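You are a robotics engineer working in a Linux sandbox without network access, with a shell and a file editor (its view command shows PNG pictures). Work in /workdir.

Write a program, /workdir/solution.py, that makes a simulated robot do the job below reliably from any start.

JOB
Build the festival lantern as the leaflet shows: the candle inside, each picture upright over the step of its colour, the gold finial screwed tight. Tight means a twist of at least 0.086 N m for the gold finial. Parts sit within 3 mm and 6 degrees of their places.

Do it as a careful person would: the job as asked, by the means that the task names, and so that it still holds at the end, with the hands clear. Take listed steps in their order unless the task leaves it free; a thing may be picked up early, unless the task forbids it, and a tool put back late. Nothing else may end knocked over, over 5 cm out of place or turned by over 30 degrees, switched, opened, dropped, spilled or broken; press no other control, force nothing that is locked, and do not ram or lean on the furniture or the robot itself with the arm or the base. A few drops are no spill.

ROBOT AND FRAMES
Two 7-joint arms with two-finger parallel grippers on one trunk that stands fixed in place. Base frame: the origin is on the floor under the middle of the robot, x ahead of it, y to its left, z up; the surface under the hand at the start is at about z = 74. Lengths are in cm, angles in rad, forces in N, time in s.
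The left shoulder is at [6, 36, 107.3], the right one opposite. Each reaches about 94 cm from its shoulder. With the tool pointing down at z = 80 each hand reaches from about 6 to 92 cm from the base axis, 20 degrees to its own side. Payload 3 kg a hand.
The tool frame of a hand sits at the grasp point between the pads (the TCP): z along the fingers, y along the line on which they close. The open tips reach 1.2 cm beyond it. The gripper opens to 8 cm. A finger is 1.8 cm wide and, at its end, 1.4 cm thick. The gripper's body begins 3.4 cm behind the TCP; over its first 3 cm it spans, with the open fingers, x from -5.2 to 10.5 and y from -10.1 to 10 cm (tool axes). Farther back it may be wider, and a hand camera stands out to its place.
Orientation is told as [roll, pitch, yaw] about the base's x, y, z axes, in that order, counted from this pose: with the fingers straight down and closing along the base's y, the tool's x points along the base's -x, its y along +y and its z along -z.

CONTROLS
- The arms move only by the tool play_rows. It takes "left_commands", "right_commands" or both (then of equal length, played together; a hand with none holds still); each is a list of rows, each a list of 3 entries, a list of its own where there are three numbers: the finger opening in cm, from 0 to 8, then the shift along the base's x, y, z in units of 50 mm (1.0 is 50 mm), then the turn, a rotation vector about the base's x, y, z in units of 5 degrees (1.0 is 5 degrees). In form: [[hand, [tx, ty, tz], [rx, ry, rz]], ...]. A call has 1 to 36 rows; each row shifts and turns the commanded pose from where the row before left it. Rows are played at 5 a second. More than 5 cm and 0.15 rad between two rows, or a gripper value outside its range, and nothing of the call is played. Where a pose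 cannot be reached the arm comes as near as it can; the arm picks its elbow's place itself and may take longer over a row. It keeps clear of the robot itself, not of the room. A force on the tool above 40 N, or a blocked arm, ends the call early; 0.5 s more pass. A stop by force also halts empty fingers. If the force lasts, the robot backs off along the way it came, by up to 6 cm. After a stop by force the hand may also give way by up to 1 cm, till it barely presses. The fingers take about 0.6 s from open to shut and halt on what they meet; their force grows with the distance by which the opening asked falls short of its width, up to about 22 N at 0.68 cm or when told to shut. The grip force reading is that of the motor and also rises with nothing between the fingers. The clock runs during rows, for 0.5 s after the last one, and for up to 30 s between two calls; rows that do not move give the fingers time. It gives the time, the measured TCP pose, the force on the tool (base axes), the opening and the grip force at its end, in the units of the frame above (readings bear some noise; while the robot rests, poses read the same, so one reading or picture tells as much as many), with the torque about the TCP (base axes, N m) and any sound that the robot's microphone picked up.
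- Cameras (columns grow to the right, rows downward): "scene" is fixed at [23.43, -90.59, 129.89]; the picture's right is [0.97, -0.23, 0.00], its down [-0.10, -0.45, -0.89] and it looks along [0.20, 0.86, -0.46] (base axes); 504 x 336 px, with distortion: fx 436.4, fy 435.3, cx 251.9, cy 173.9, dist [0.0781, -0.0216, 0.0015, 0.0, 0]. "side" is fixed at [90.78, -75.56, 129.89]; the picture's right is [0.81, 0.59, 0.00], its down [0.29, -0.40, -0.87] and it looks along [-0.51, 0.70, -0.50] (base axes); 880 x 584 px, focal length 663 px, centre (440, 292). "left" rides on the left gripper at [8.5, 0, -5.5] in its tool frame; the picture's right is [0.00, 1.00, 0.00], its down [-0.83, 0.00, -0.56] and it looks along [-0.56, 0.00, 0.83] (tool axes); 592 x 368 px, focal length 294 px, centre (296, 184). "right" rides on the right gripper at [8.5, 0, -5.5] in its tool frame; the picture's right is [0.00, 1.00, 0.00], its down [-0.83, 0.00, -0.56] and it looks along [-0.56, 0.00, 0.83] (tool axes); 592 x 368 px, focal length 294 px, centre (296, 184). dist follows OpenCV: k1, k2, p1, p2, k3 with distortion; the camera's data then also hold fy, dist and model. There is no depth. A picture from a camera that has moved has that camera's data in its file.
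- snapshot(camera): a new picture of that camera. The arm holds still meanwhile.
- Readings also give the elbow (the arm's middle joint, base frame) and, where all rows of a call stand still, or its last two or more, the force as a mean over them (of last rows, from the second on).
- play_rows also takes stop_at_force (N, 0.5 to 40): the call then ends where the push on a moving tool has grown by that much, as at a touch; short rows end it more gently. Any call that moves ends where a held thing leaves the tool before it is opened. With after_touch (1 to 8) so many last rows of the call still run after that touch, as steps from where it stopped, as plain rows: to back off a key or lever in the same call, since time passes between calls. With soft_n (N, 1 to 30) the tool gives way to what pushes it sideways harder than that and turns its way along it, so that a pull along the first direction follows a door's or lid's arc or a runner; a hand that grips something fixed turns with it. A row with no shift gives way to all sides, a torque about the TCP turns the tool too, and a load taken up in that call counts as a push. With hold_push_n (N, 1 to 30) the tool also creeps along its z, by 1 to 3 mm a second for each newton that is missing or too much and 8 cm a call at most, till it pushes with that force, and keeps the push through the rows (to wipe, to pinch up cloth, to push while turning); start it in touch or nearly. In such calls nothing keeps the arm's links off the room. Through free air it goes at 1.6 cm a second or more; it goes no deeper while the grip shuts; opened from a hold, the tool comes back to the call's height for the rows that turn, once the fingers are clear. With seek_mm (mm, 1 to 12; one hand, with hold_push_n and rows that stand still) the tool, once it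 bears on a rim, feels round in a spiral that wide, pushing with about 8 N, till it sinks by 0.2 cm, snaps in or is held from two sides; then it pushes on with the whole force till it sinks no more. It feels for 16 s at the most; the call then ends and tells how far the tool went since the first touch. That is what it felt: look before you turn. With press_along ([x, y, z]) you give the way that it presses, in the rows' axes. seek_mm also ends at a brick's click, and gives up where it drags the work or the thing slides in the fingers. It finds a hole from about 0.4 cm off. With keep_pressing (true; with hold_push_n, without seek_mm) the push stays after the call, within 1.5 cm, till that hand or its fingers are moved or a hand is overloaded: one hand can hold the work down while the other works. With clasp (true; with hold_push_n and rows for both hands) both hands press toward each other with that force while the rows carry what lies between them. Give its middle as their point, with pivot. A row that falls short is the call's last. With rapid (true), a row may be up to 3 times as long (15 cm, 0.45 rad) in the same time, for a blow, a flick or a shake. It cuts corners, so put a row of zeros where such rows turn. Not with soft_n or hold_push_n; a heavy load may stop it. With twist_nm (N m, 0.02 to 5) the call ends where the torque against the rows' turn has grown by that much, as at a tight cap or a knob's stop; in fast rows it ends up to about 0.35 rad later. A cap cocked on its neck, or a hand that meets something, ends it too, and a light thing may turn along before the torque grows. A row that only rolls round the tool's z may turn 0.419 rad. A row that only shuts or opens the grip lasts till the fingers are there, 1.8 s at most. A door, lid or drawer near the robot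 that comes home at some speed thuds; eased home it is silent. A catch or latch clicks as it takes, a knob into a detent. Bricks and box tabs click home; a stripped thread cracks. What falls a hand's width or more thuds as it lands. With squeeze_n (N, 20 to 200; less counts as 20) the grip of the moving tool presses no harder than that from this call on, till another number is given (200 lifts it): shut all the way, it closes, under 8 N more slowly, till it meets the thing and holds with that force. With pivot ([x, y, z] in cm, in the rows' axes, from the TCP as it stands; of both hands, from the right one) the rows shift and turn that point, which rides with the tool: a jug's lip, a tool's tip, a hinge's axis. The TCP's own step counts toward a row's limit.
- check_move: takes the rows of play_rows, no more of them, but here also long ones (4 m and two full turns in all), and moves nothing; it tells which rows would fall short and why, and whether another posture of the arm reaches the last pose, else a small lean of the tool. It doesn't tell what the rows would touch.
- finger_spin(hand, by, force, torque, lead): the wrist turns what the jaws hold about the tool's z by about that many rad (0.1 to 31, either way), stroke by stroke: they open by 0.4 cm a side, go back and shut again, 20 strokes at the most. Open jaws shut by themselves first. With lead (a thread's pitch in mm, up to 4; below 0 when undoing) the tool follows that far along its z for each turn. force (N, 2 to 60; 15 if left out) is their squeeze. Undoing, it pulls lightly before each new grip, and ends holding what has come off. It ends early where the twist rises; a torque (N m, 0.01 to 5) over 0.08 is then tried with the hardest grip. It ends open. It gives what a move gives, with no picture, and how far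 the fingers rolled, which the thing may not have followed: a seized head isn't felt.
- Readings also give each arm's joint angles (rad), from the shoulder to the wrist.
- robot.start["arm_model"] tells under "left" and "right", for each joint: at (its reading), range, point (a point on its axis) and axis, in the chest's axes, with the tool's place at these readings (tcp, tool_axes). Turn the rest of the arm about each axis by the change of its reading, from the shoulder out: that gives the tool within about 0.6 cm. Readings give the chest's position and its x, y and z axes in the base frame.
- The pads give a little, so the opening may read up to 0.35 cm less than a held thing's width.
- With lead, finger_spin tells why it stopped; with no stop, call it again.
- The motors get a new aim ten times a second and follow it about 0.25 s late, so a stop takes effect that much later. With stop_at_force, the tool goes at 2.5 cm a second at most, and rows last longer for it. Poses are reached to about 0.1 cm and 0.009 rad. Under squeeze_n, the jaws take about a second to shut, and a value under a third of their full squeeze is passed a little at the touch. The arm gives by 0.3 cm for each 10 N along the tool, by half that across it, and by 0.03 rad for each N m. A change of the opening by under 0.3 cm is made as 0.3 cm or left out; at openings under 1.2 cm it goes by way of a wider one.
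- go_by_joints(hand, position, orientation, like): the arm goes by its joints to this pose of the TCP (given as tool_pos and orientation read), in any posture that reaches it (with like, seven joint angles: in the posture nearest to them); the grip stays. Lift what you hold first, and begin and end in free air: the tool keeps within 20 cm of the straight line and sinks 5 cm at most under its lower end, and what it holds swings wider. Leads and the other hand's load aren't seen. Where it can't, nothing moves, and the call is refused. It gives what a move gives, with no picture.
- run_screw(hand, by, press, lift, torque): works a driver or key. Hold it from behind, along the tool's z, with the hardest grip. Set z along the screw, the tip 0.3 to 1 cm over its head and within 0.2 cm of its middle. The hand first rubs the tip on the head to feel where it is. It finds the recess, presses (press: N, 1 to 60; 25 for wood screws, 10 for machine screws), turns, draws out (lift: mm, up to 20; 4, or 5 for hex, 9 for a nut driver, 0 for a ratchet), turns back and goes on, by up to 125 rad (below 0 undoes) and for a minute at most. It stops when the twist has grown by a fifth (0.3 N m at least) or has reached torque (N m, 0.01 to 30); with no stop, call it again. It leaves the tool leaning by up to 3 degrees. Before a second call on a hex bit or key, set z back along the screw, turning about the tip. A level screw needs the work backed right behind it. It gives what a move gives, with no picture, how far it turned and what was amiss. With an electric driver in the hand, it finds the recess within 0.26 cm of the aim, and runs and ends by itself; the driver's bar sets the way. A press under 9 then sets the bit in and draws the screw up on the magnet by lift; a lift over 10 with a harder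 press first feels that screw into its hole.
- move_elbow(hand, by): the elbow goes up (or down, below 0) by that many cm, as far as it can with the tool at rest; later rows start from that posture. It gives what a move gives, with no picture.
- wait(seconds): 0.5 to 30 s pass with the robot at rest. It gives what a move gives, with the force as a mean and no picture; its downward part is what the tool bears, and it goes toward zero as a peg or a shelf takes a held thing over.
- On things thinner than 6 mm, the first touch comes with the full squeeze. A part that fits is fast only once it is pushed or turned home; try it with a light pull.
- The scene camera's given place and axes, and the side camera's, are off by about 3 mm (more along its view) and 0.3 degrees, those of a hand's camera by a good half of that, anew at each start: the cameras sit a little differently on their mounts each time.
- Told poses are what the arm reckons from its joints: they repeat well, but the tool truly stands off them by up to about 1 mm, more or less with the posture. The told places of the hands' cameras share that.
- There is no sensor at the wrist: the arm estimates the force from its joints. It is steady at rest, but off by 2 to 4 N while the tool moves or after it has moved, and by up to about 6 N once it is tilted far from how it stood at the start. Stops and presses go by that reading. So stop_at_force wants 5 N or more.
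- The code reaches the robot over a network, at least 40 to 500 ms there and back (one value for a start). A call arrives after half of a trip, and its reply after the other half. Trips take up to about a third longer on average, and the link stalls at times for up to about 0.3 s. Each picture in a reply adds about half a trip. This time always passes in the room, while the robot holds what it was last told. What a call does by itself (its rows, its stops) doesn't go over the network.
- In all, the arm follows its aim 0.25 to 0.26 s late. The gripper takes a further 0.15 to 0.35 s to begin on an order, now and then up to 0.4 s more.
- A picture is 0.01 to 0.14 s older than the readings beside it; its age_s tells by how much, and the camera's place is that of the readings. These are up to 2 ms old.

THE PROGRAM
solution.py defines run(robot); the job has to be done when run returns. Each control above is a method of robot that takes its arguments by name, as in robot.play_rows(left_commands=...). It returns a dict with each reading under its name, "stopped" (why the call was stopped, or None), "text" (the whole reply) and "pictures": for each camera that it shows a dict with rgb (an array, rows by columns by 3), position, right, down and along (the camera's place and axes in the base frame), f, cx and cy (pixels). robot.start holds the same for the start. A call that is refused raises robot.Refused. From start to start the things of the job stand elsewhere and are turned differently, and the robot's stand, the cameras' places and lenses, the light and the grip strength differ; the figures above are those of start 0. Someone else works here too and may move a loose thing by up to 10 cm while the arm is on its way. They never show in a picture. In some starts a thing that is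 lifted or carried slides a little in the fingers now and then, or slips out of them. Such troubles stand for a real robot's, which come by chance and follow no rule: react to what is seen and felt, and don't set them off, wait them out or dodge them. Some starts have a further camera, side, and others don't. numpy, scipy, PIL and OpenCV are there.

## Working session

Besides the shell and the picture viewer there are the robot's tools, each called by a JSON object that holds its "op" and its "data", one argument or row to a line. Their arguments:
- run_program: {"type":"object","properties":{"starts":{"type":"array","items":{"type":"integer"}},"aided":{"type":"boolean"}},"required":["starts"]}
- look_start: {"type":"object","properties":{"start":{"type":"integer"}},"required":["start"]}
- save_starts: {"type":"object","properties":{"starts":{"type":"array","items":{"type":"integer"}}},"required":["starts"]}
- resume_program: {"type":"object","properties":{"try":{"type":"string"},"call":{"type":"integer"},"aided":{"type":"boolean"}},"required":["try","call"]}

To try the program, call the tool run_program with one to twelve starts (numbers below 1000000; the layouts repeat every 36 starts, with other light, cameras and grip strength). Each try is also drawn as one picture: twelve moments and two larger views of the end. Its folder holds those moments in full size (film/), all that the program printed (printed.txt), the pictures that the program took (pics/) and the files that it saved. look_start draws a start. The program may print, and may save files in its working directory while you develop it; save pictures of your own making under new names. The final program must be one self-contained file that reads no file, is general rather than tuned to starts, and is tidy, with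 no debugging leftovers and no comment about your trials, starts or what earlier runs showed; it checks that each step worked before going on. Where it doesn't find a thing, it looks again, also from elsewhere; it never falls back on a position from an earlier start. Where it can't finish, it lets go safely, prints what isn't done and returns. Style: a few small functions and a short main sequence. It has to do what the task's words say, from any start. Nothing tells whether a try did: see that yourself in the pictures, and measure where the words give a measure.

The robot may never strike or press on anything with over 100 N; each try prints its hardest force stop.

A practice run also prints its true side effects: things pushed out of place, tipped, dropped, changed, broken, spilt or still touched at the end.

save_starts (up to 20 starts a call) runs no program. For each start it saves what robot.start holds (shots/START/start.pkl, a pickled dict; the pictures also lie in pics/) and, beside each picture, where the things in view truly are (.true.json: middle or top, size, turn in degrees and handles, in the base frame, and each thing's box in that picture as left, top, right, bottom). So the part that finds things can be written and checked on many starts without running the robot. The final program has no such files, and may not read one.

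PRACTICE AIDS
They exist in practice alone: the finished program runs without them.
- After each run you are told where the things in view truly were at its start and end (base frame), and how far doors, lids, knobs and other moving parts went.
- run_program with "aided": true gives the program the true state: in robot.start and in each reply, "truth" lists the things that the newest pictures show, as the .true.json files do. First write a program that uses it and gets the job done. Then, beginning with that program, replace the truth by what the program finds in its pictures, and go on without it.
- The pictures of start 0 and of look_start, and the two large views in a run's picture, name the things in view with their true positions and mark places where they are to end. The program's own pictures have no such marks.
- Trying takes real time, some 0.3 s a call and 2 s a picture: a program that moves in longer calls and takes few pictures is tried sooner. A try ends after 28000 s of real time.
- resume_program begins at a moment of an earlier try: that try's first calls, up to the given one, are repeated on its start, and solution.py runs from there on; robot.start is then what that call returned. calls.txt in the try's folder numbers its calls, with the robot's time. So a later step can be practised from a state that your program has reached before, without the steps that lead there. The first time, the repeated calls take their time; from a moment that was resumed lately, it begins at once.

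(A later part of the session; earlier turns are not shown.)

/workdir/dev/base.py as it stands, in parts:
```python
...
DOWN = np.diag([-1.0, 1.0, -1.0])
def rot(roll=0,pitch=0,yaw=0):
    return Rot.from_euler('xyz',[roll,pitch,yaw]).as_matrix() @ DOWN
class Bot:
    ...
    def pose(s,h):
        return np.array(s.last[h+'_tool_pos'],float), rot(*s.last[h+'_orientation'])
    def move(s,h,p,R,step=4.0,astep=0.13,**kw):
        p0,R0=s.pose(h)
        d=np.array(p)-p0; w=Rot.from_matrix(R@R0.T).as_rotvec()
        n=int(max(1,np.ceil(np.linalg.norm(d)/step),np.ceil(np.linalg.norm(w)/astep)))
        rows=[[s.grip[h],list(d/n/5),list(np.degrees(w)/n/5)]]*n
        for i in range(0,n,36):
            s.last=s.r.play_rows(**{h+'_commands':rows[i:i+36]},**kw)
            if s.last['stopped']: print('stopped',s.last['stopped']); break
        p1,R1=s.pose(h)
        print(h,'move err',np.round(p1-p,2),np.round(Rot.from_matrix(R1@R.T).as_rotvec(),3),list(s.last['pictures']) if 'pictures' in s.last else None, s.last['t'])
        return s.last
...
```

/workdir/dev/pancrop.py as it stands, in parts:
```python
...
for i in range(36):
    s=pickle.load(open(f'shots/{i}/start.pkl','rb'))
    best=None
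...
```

View /workdir/dev/a.png

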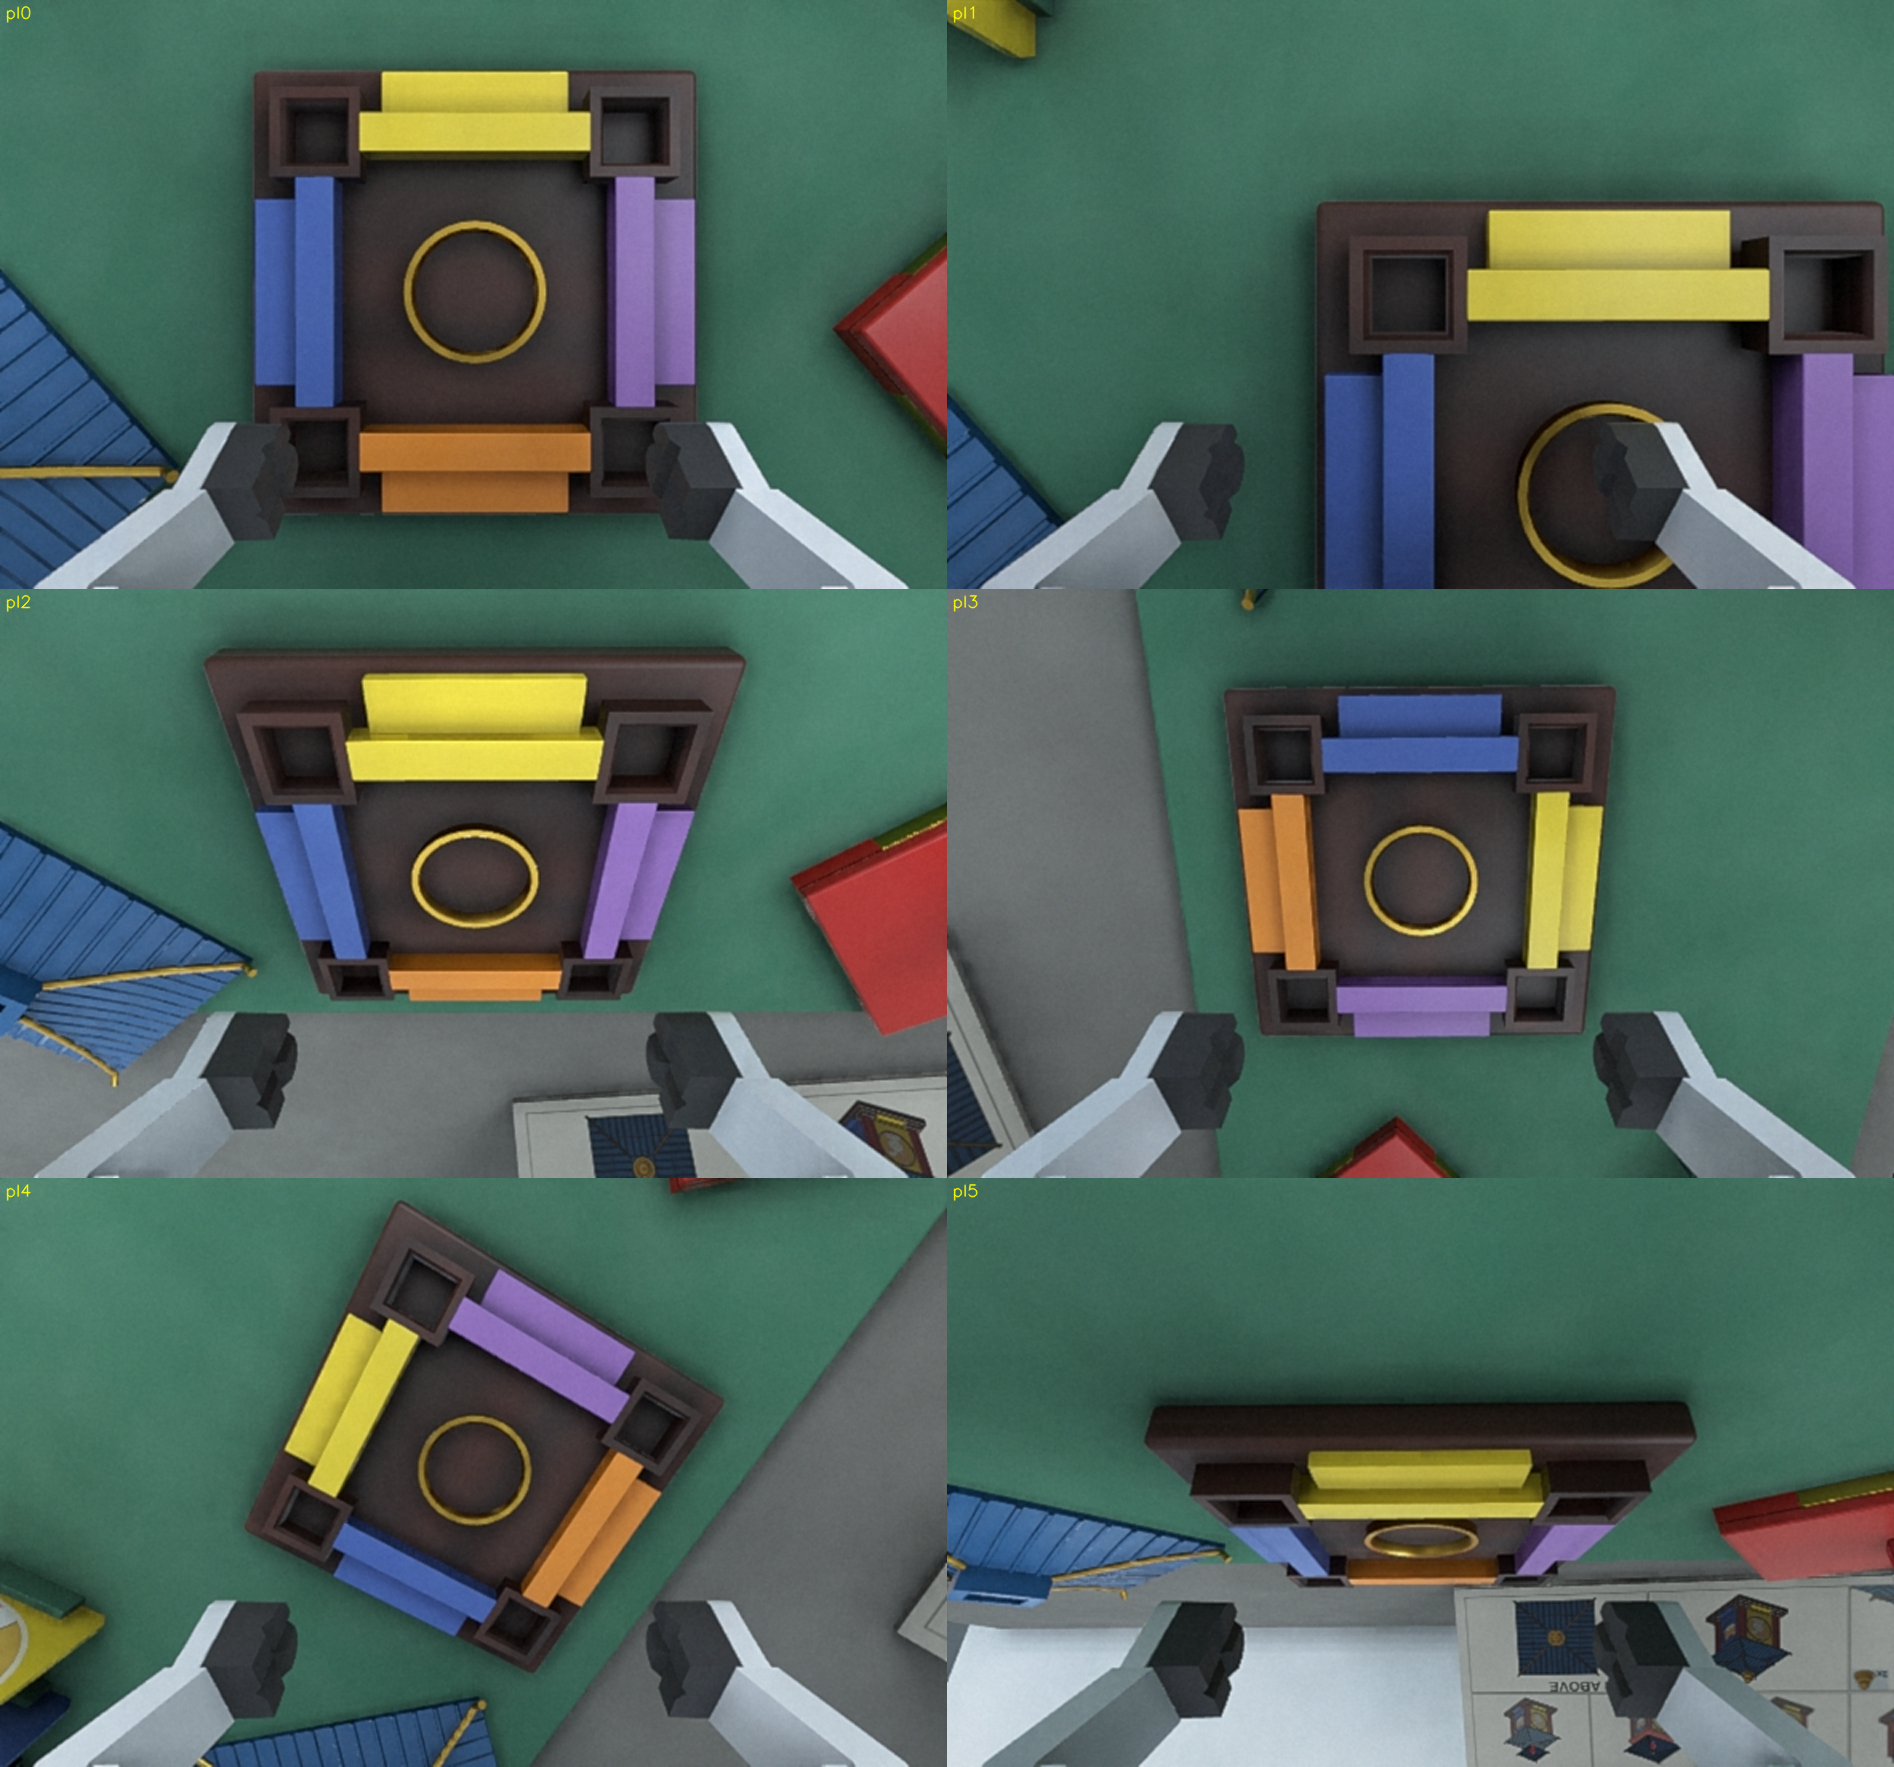

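View /workdir/dev/b.png

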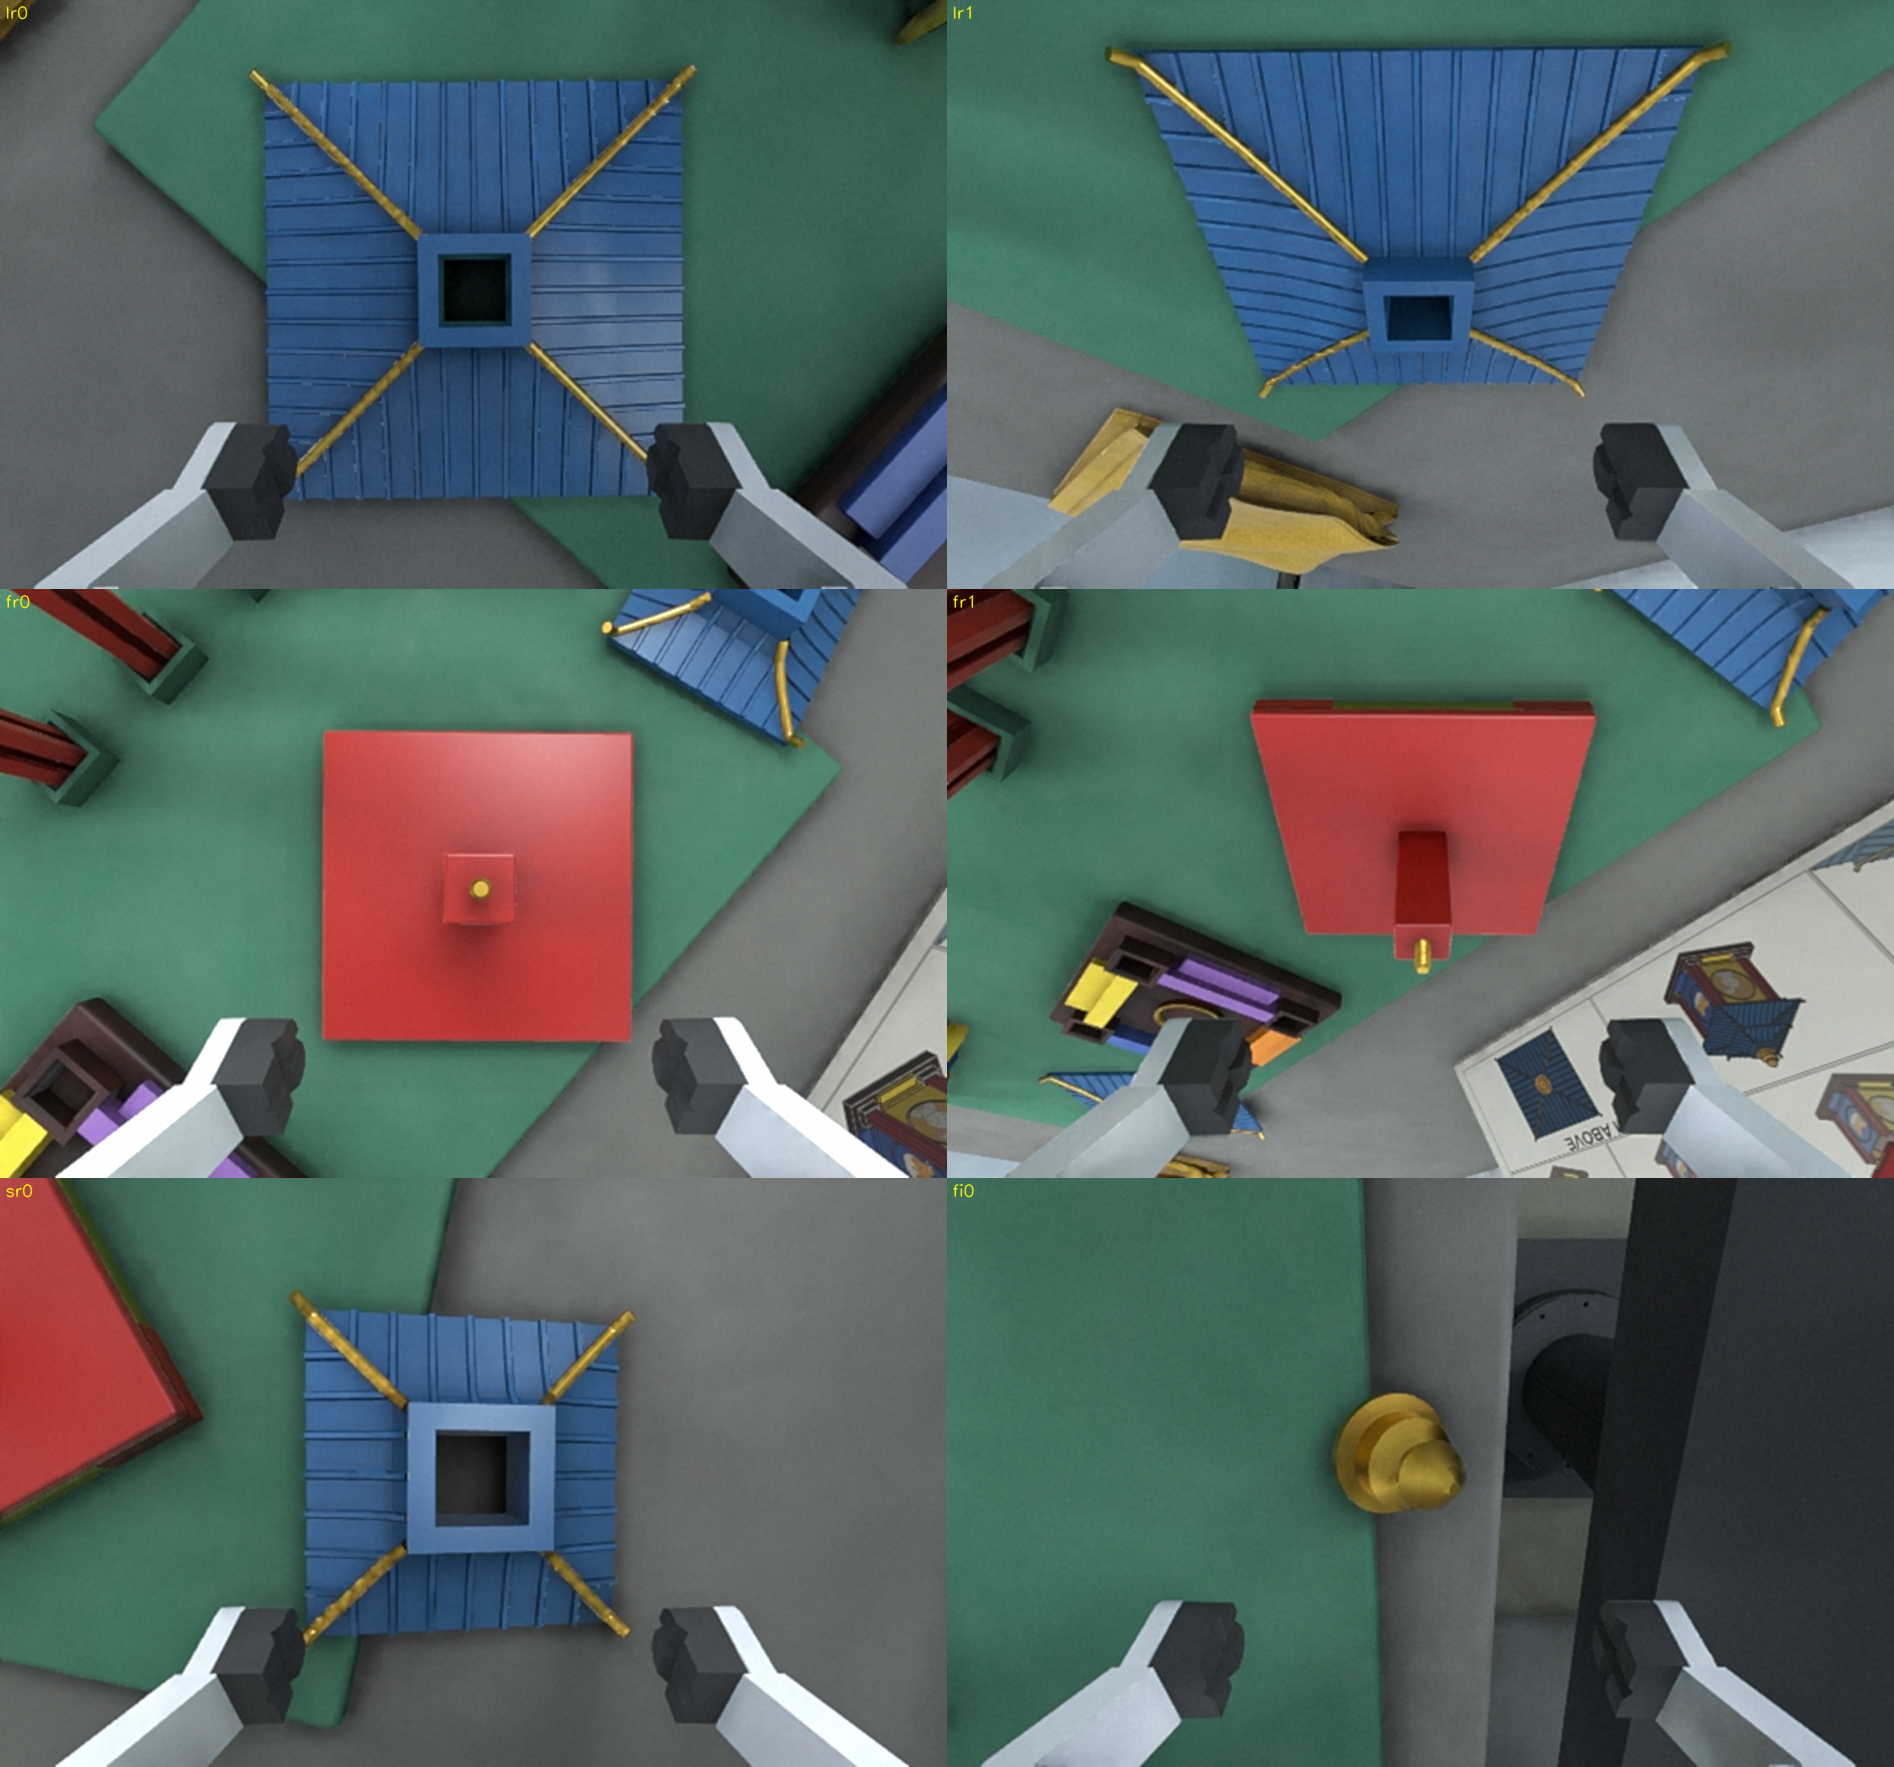

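View /workdir/dev/c.png

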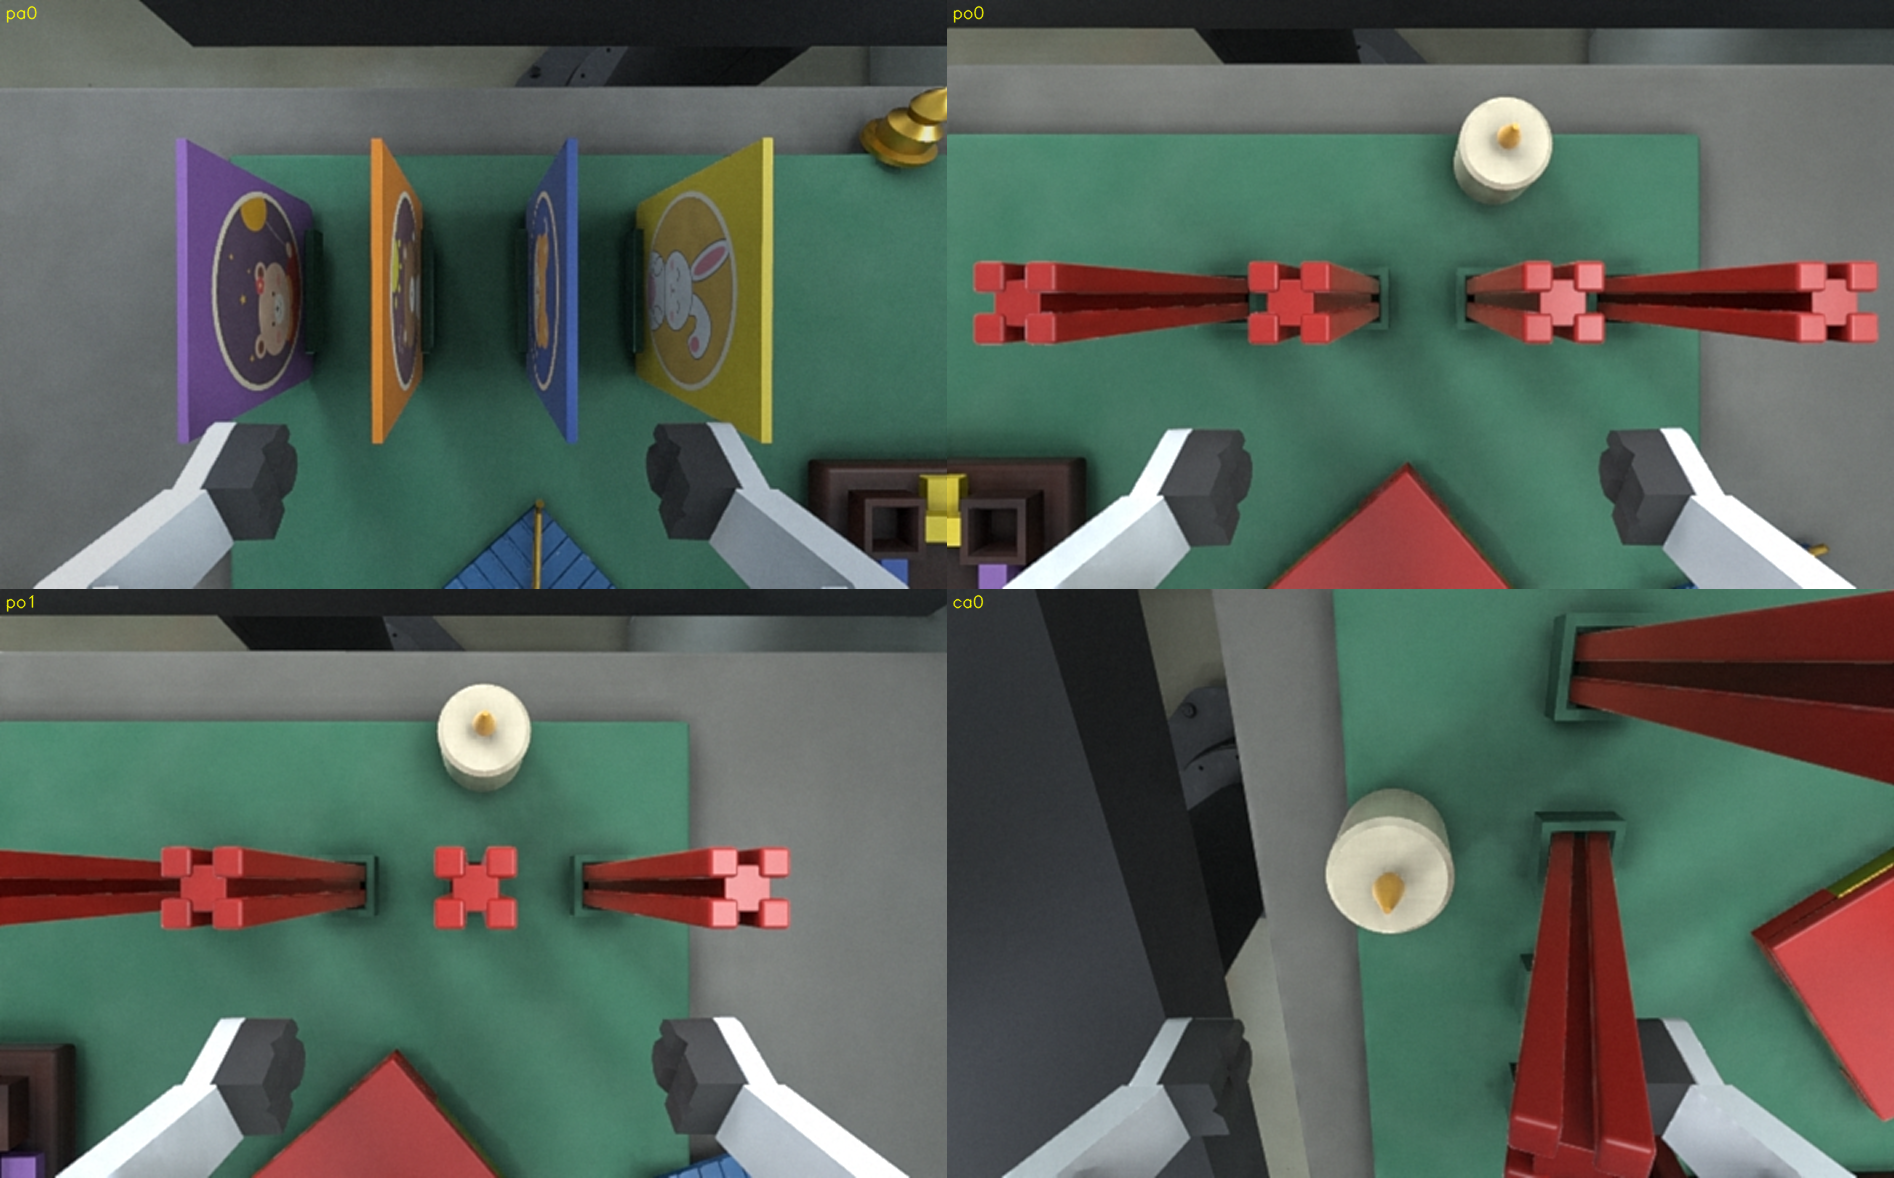

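View /workdir/runs/005_start6/pics/000_scene.png

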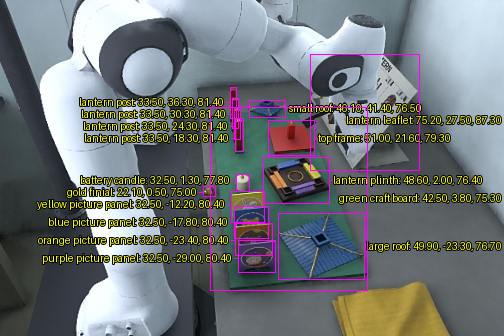

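```bash
cd /workdir; cat > dev/cams.py <<'E'
import pickle, numpy as np, sys, cv2
sys.path.insert(0,'dev')
from base import *
ims=[]
for i in range(36):
    s=pickle.load(open(f'shots/{i}/start.pkl','rb'))
    o=[]
    for h in ['left','right']:
        p=s['pictures'][h]; R=rot(*s[h+'_orientation']); t=np.array(s[h+'_tool_pos'])
        o.append(f"{p['rgb'].shape[:2]} f{p['f']} {p['cx']},{p['cy']} {p.get('dist')} {np.round(R.T@(p['position']-t),2)} {np.round(R.T@p['along'],3)}")
    if i<14 or 'None' not in o[0]: print(i,*o, s['pictures']['scene']['rgb'].shape)
    im=s['pictures']['right']['rgb'][:,:,::-1].copy(); cv2.putText(im,str(i),(5,35),0,1.2,(0,255,255),2); ims.append(cv2.resize(im,(320,200),interpolation=cv2.INTER_AREA))
cv2.imwrite('dev/a.png',np.vstack([np.hstack(ims[r*6:r*6+6]) for r in range(6)]))
E
python3 dev/cams.py
```

```text
0 (368, 592) f293.8 296.0,184.0 None [ 8.54  0.11 -5.49] [-0.562  0.     0.827] (368, 592) f293.8 296.0,184.0 None [ 8.48 -0.06 -5.62] [-0.56   0.     0.828] (336, 504, 3)
1 (368, 592) f293.8 296.0,184.0 None [ 8.44 -0.03 -5.48] [-0.563  0.001  0.826] (368, 592) f293.8 296.0,184.0 None [ 8.55  0.04 -5.58] [-0.564  0.001  0.826] (336, 504, 3)
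2 (368, 592) f293.8 296.0,184.0 None [ 8.53  0.1  -5.48] [-0.563  0.001  0.826] (368, 592) f293.8 296.0,184.0 None [ 8.54 -0.02 -5.59] [-0.563  0.001  0.827] (336, 504, 3)
3 (368, 592) f293.8 296.0,184.0 None [ 8.61  0.02 -5.47] [-0.562  0.     0.827] (368, 592) f293.8 296.0,184.0 None [ 8.47 -0.01 -5.6 ] [-0.563  0.     0.827] (336, 504, 3)
4 (368, 592) f293.8 296.0,184.0 None [ 8.39 -0.01 -5.49] [-0.562 -0.001  0.827] (368, 592) f293.8 296.0,184.0 None [ 8.54  0.03 -5.58] [-0.562 -0.002  0.827] (336, 504, 3)
5 (368, 592) f293.8 296.0,184.0 None [ 8.56  0.06 -5.47] [-0.562  0.001  0.827] (368, 592) f293.8 296.0,184.0 None [ 8.47 -0.04 -5.58] [-0.562  0.002  0.827] (336, 504, 3)
6 (368, 592) f293.8 296.0,184.0 None [ 8.63  0.02 -5.49] [-0.562  0.002  0.827] (368, 592) f293.8 296.0,184.0 None [ 8.49 -0.03 -5.58] [-0.562  0.001  0.827] (336, 504, 3)
7 (368, 592) f293.8 296.0,184.0 None [ 8.43 -0.04 -5.47] [-0.562  0.001  0.827] (368, 592) f293.8 296.0,184.0 None [ 8.54  0.05 -5.6 ] [-0.562  0.001  0.827] (336, 504, 3)
8 (368, 592) f293.8 296.0,184.0 None [ 8.4   0.02 -5.47] [-0.563  0.001  0.827] (368, 592) f293.8 296.0,184.0 None [ 8.54  0.01 -5.61] [-0.562  0.002  0.827] (336, 504, 3)
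9 (368, 592) f293.8 296.0,184.0 None [ 8.52 -0.06 -5.5 ] [-0.562  0.     0.827] (368, 592) f293.8 296.0,184.0 None [ 8.5   0.05 -5.59] [-0.562  0.001  0.827] (336, 504, 3)
10 (368, 592) f293.8 296.0,184.0 None [ 8.57 -0.01 -5.47] [-0.561  0.001  0.827] (368, 592) f293.8 296.0,184.0 None [ 8.48  0.02 -5.58] [-0.561  0.001  0.828] (336, 504, 3)
11 (368, 592) f293.8 296.0,184.0 None [ 8.55  0.07 -5.45] [-0.563  0.001  0.826] (368, 592) f293.8 296.0,184.0 None [ 8.49 -0.06 -5.59] [-0.562  0.001  0.827] (336, 504, 3)
12 (368, 592) f293.8 296.0,184.0 None [ 8.44  0.02 -5.46] [-0.563  0.     0.827] (368, 592) f293.8 296.0,184.0 None [ 8.55  0.02 -5.6 ] [-0.563  0.     0.827] (336, 504, 3)
13 (368, 592) f293.8 296.0,184.0 None [ 8.6   0.   -5.49] [-0.561  0.001  0.828] (368, 592) f293.8 296.0,184.0 None [ 8.5  -0.02 -5.62] [-0.562  0.001  0.827] (336, 504, 3)
```

View /workdir/dev/a.png

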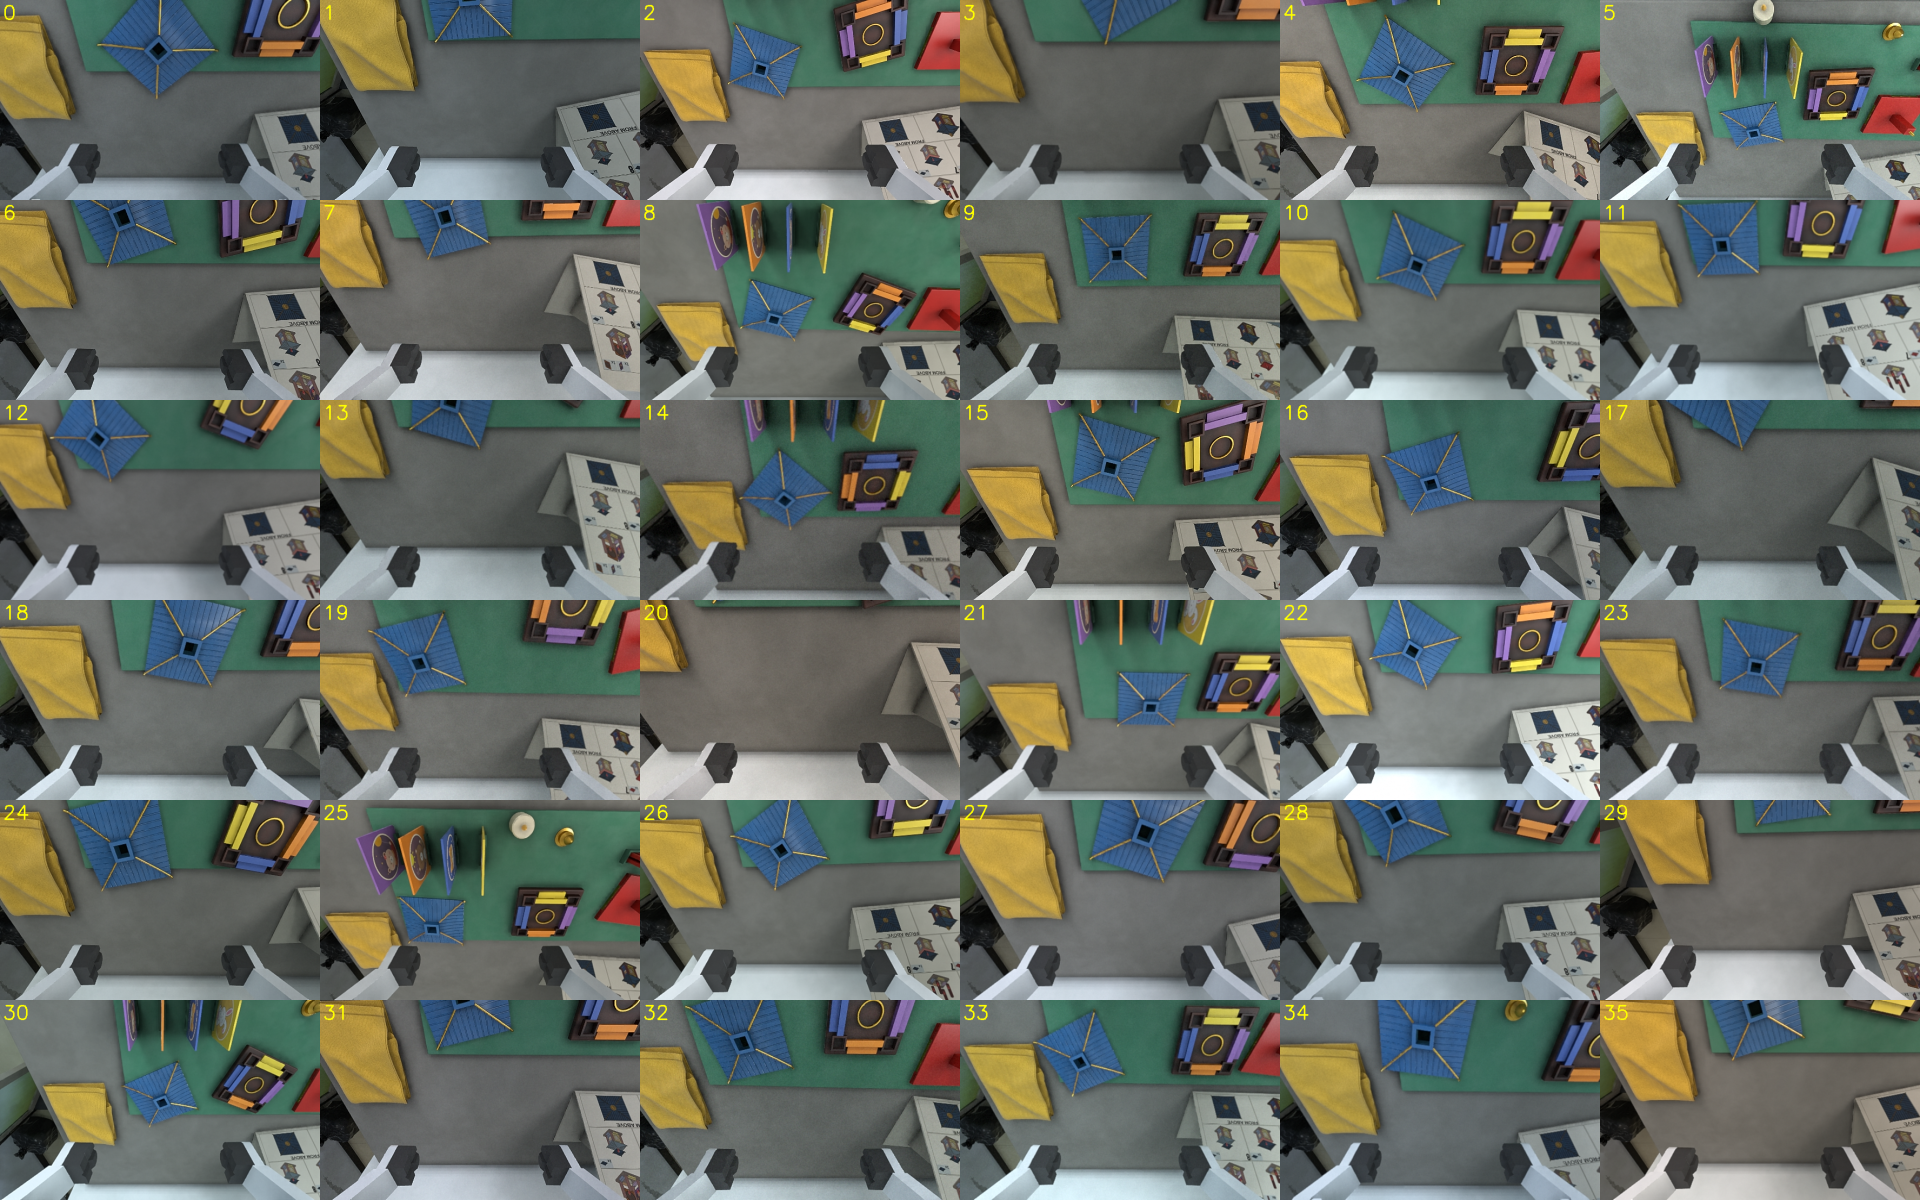

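```bash
cd /workdir; cat dev/base.py > solution.py; cat >> solution.py <<'E'
def run(robot):
    b=Bot(robot); h='right'
    def show(tag):
        p,R=b.pose(h); print(f'{tag:28s}',np.round(p-P,2),np.round(Rot.from_matrix(R@DOWN.T).as_rotvec(),3),b.last[h+'_wrist_force'],b.last['t'])
    def rows(d,w=(0,0,0),n=1,z=0,**kw):
        b.last=robot.play_rows(**{h+'_commands':[[8,list(np.array(d)/5/n),list(np.degrees(w)/5/n)]]*n+[[8,[0,0,0],[0,0,0]]]*z},**kw); show(f'{d} {w} n{n} z{z}')
    P=np.array([50,-10,92.])
    b.move(h,P,DOWN); show('arrive')
    print(robot.start.keys())
    for k in range(2): rows((0,0,0),n=3)
    b.last=robot.wait(seconds=2); show('wait')
    for k in range(5): rows((0.02,0,0))
    for k in range(5): rows((-0.02,0,0))
    for k in range(4): rows((0,0.05,0))
    for k in range(4): rows((0,-0.05,0))
    for k in range(3): rows((0,0,0),(0.003,0,0))
    for k in range(3): rows((0,0,0),(-0.003,0,0))
    for k in range(4): rows((0,0,-0.5),n=2)
    rows((0,0,2),n=2)
    rows((0,0,-2),n=10)
    rows((0,0,2),n=2,z=5)
    rows((0,0,-2),n=4,stop_at_force=6)
    rows((0,0,2),n=2,z=5)
    for k in range(6):
        b.move(h,P,DOWN); show('again')
    for yaw in [0,0.8,-0.8]:
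      for pos in [P,P+[15,0,0],P+[-10,-20,5]]:
        b.move(h,pos,rot(0,0,yaw)); p=robot.snapshot(camera=h)['pictures'][h]; t,R=b.pose(h)
        print('cam',np.round(R.T@(p['position']-t),2),np.round(R.T@p['along'],4),np.round(R.T@p['right'],4))
    r=robot.check_move(right_commands=[[8,[10,3,0],[0,0,0]]]); print(r)
    r=robot.check_move(right_commands=[[8,[1,0,0],[0,0,0]]]); print(r)
E
```

```text
(no output)
```

{"op": "run_program", "data": {
  "starts": [0]
}}

```text
start 0: the program ran to its end; ended at 76 s after 63 calls; force stops 0; side effects: none; picture: runs/006_start0/film.png
truly, at the start (base frame, cm): lantern plinth middle [48.5, -6.2, 76.4], turned -90.0 degrees; battery candle middle [27.1, 20.7, 77.8], turned -80.0 degrees; lantern post middle [33.5, 26.3, 81.4], turned -90.0 degrees; lantern post middle [33.5, 20.3, 81.4], turned -90.0 degrees; lantern post middle [33.5, 14.3, 81.4], turned -90.0 degrees; lantern post middle [33.5, 8.3, 81.4], turned -90.0 degrees; yellow picture panel middle [32.5, -22.2, 80.4], turned 0.0 degrees; blue picture panel middle [32.5, -27.8, 80.4], turned 0.0 degrees; orange picture panel middle [32.5, -33.4, 80.4], turned 0.0 degrees; purple picture panel middle [32.5, -39.0, 80.4], turned 0.0 degrees; top frame middle [50.5, 15.9, 79.3], turned 41.0 degrees; large roof middle [54.3, -27.9, 76.7], turned 132.0 degrees; small roof middle [51.2, 33.2, 76.2], turned -78.0 degrees; gold finial middle [24.1, -8.9, 76.2], turned 64.0 degrees; green craft board middle [42.5, -6.2, 75.3], turned -90.0 degrees; lantern leaflet middle [78.1, 18.6, 87.3], turned -82.0 degrees
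truly, at the end (base frame, cm): lantern plinth middle [48.5, -6.2, 76.4], turned -90.0 degrees; battery candle middle [27.1, 20.7, 77.8], turned -80.0 degrees; lantern post middle [33.5, 26.3, 81.4], turned -90.0 degrees; lantern post middle [33.5, 20.3, 81.4], turned -90.0 degrees; lantern post middle [33.5, 14.3, 81.4], turned -90.0 degrees; lantern post middle [33.5, 8.3, 81.4], turned -90.0 degrees; yellow picture panel middle [32.5, -22.2, 80.4], turned 0.0 degrees; blue picture panel middle [32.5, -27.8, 80.4], turned 0.0 degrees; orange picture panel middle [32.5, -33.4, 80.4], turned 0.0 degrees; purple picture panel middle [32.5, -39.0, 80.4], turned 0.0 degrees; top frame middle [50.5, 15.9, 79.3], turned 41.0 degrees; large roof middle [54.3, -27.9, 76.7], turned 132.0 degrees; small roof middle [51.2, 33.2, 76.2], turned -78.0 degrees; gold finial middle [24.1, -8.9, 76.2], turned 64.0 degrees; green craft board middle [42.5, -6.2, 75.3], turned -90.0 degrees; lantern leaflet middle [78.1, 18.6, 87.3], turned -82.0 degrees
         [ 0.02 -0.02  0.03] [0. 0. 0.] [0.1, 0.2, -0.1] 47.6
right move err [-0.09  0.01 -0.08] [0. 0. 0.] [] 48.5
again                        [-0.09  0.01 -0.08] [0. 0. 0.] [0.3, 0.2, -0.1] 48.5
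right move err [ 0.01 -0.04  0.01] [0. 0. 0.] [] 49.5
again                        [ 0.01 -0.04  0.01] [0. 0. 0.] [0.0, 0.1, 0.1] 49.5
right move err [0.03 0.07 0.01] [0. 0. 0.] [] 50.4
again                        [0.03 0.07 0.01] [0. 0. 0.] [-0.4, 0.0, 0.3] 50.4
right move err [ 0.01 -0.04  0.01] [0. 0. 0.] [] 51.4
again                        [ 0.01 -0.04  0.01] [0. 0. 0.] [-0.7, -0.2, 0.1] 51.4
right move err [ 0.   -0.04  0.01] [0. 0. 0.] [] 52.4
again                        [ 0.   -0.04  0.01] [0. 0. 0.] [-0.6, -0.2, 0.0] 52.4
right move err [ 0.03  0.1  -0.01] [0. 0. 0.] [] 53.4
cam [ 8.5  -0.09 -5.62] [-5.609e-01  4.000e-04  8.279e-01] [-5.e-04  1.e+00 -9.e-04]
right move err [0.01 0.02 0.04] [-0.     0.003  0.002] [] 55.3
cam [ 8.56 -0.08 -5.52] [-5.631e-01 -8.000e-04  8.264e-01] [-2.3e-03  1.0e+00 -6.0e-04]
right move err [-0.08  0.01 -0.11] [ 0.002 -0.002  0.   ] [] 58.4
cam [ 8.47 -0.02 -5.64] [-0.5596 -0.0012  0.8288] [-1.2e-03  1.0e+00  5.0e-04]
right move err [-0.01  0.11  0.01] [ 0.001  0.002 -0.004] [] 60.9
cam [ 8.57 -0.07 -5.6 ] [-5.631e-01 -3.000e-04  8.263e-01] [-0.0027  1.     -0.0014]
right move err [ 0.04 -0.08  0.08] [-0.001 -0.001  0.003] [] 62.8
cam [ 8.58 -0.01 -5.54] [-0.5631 -0.0014  0.8264] [-1.9e-03  1.0e+00  4.0e-04]
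right move err [-0.01  0.01  0.  ] [-0.001 -0.006  0.003] [] 65.9
cam [ 8.54 -0.08 -5.62] [-5.608e-01  8.000e-04  8.280e-01] [-0.002   1.     -0.0023]
right move err [-0.02  0.03 -0.02] [-0.001  0.001 -0.005] [] 69.6
cam [ 8.46 -0.09 -5.63] [-0.56    0.0013  0.8285] [ 2.000e-03  9.999e-01 -4.000e-04]
right move err [ 0.07 -0.05 -0.01] [ 0.     0.003 -0.001] [] 71.6
cam [ 8.51 -0.09 -5.64] [-5.617e-01  8.000e-04  8.274e-01] [-8.0e-04  1.0e+00 -1.7e-03]
right move err [-0.12  0.06  0.07] [ 0.008 -0.008  0.008] [] 74.7
cam [ 8.43 -0.02 -5.61] [-0.5608 -0.0026  0.8279] [-0.0014  1.      0.0021]
{'stopped': None, 'text': 'right hand would fall short: row 1 (row 1: the arm is stretched; short by 6.5 cm and 0.0 rad; no clear posture reaches the last pose from here)', 'right hand would fall short': 'row 1 (row 1: the arm is stretched; short by 6.5 cm and 0.0 rad; no clear posture reaches the last pose from here)', 'pictures': {}}
{'stopped': None, 'text': 'every row is in reach', 'every row is in reach': '', 'pictures': {}}
```

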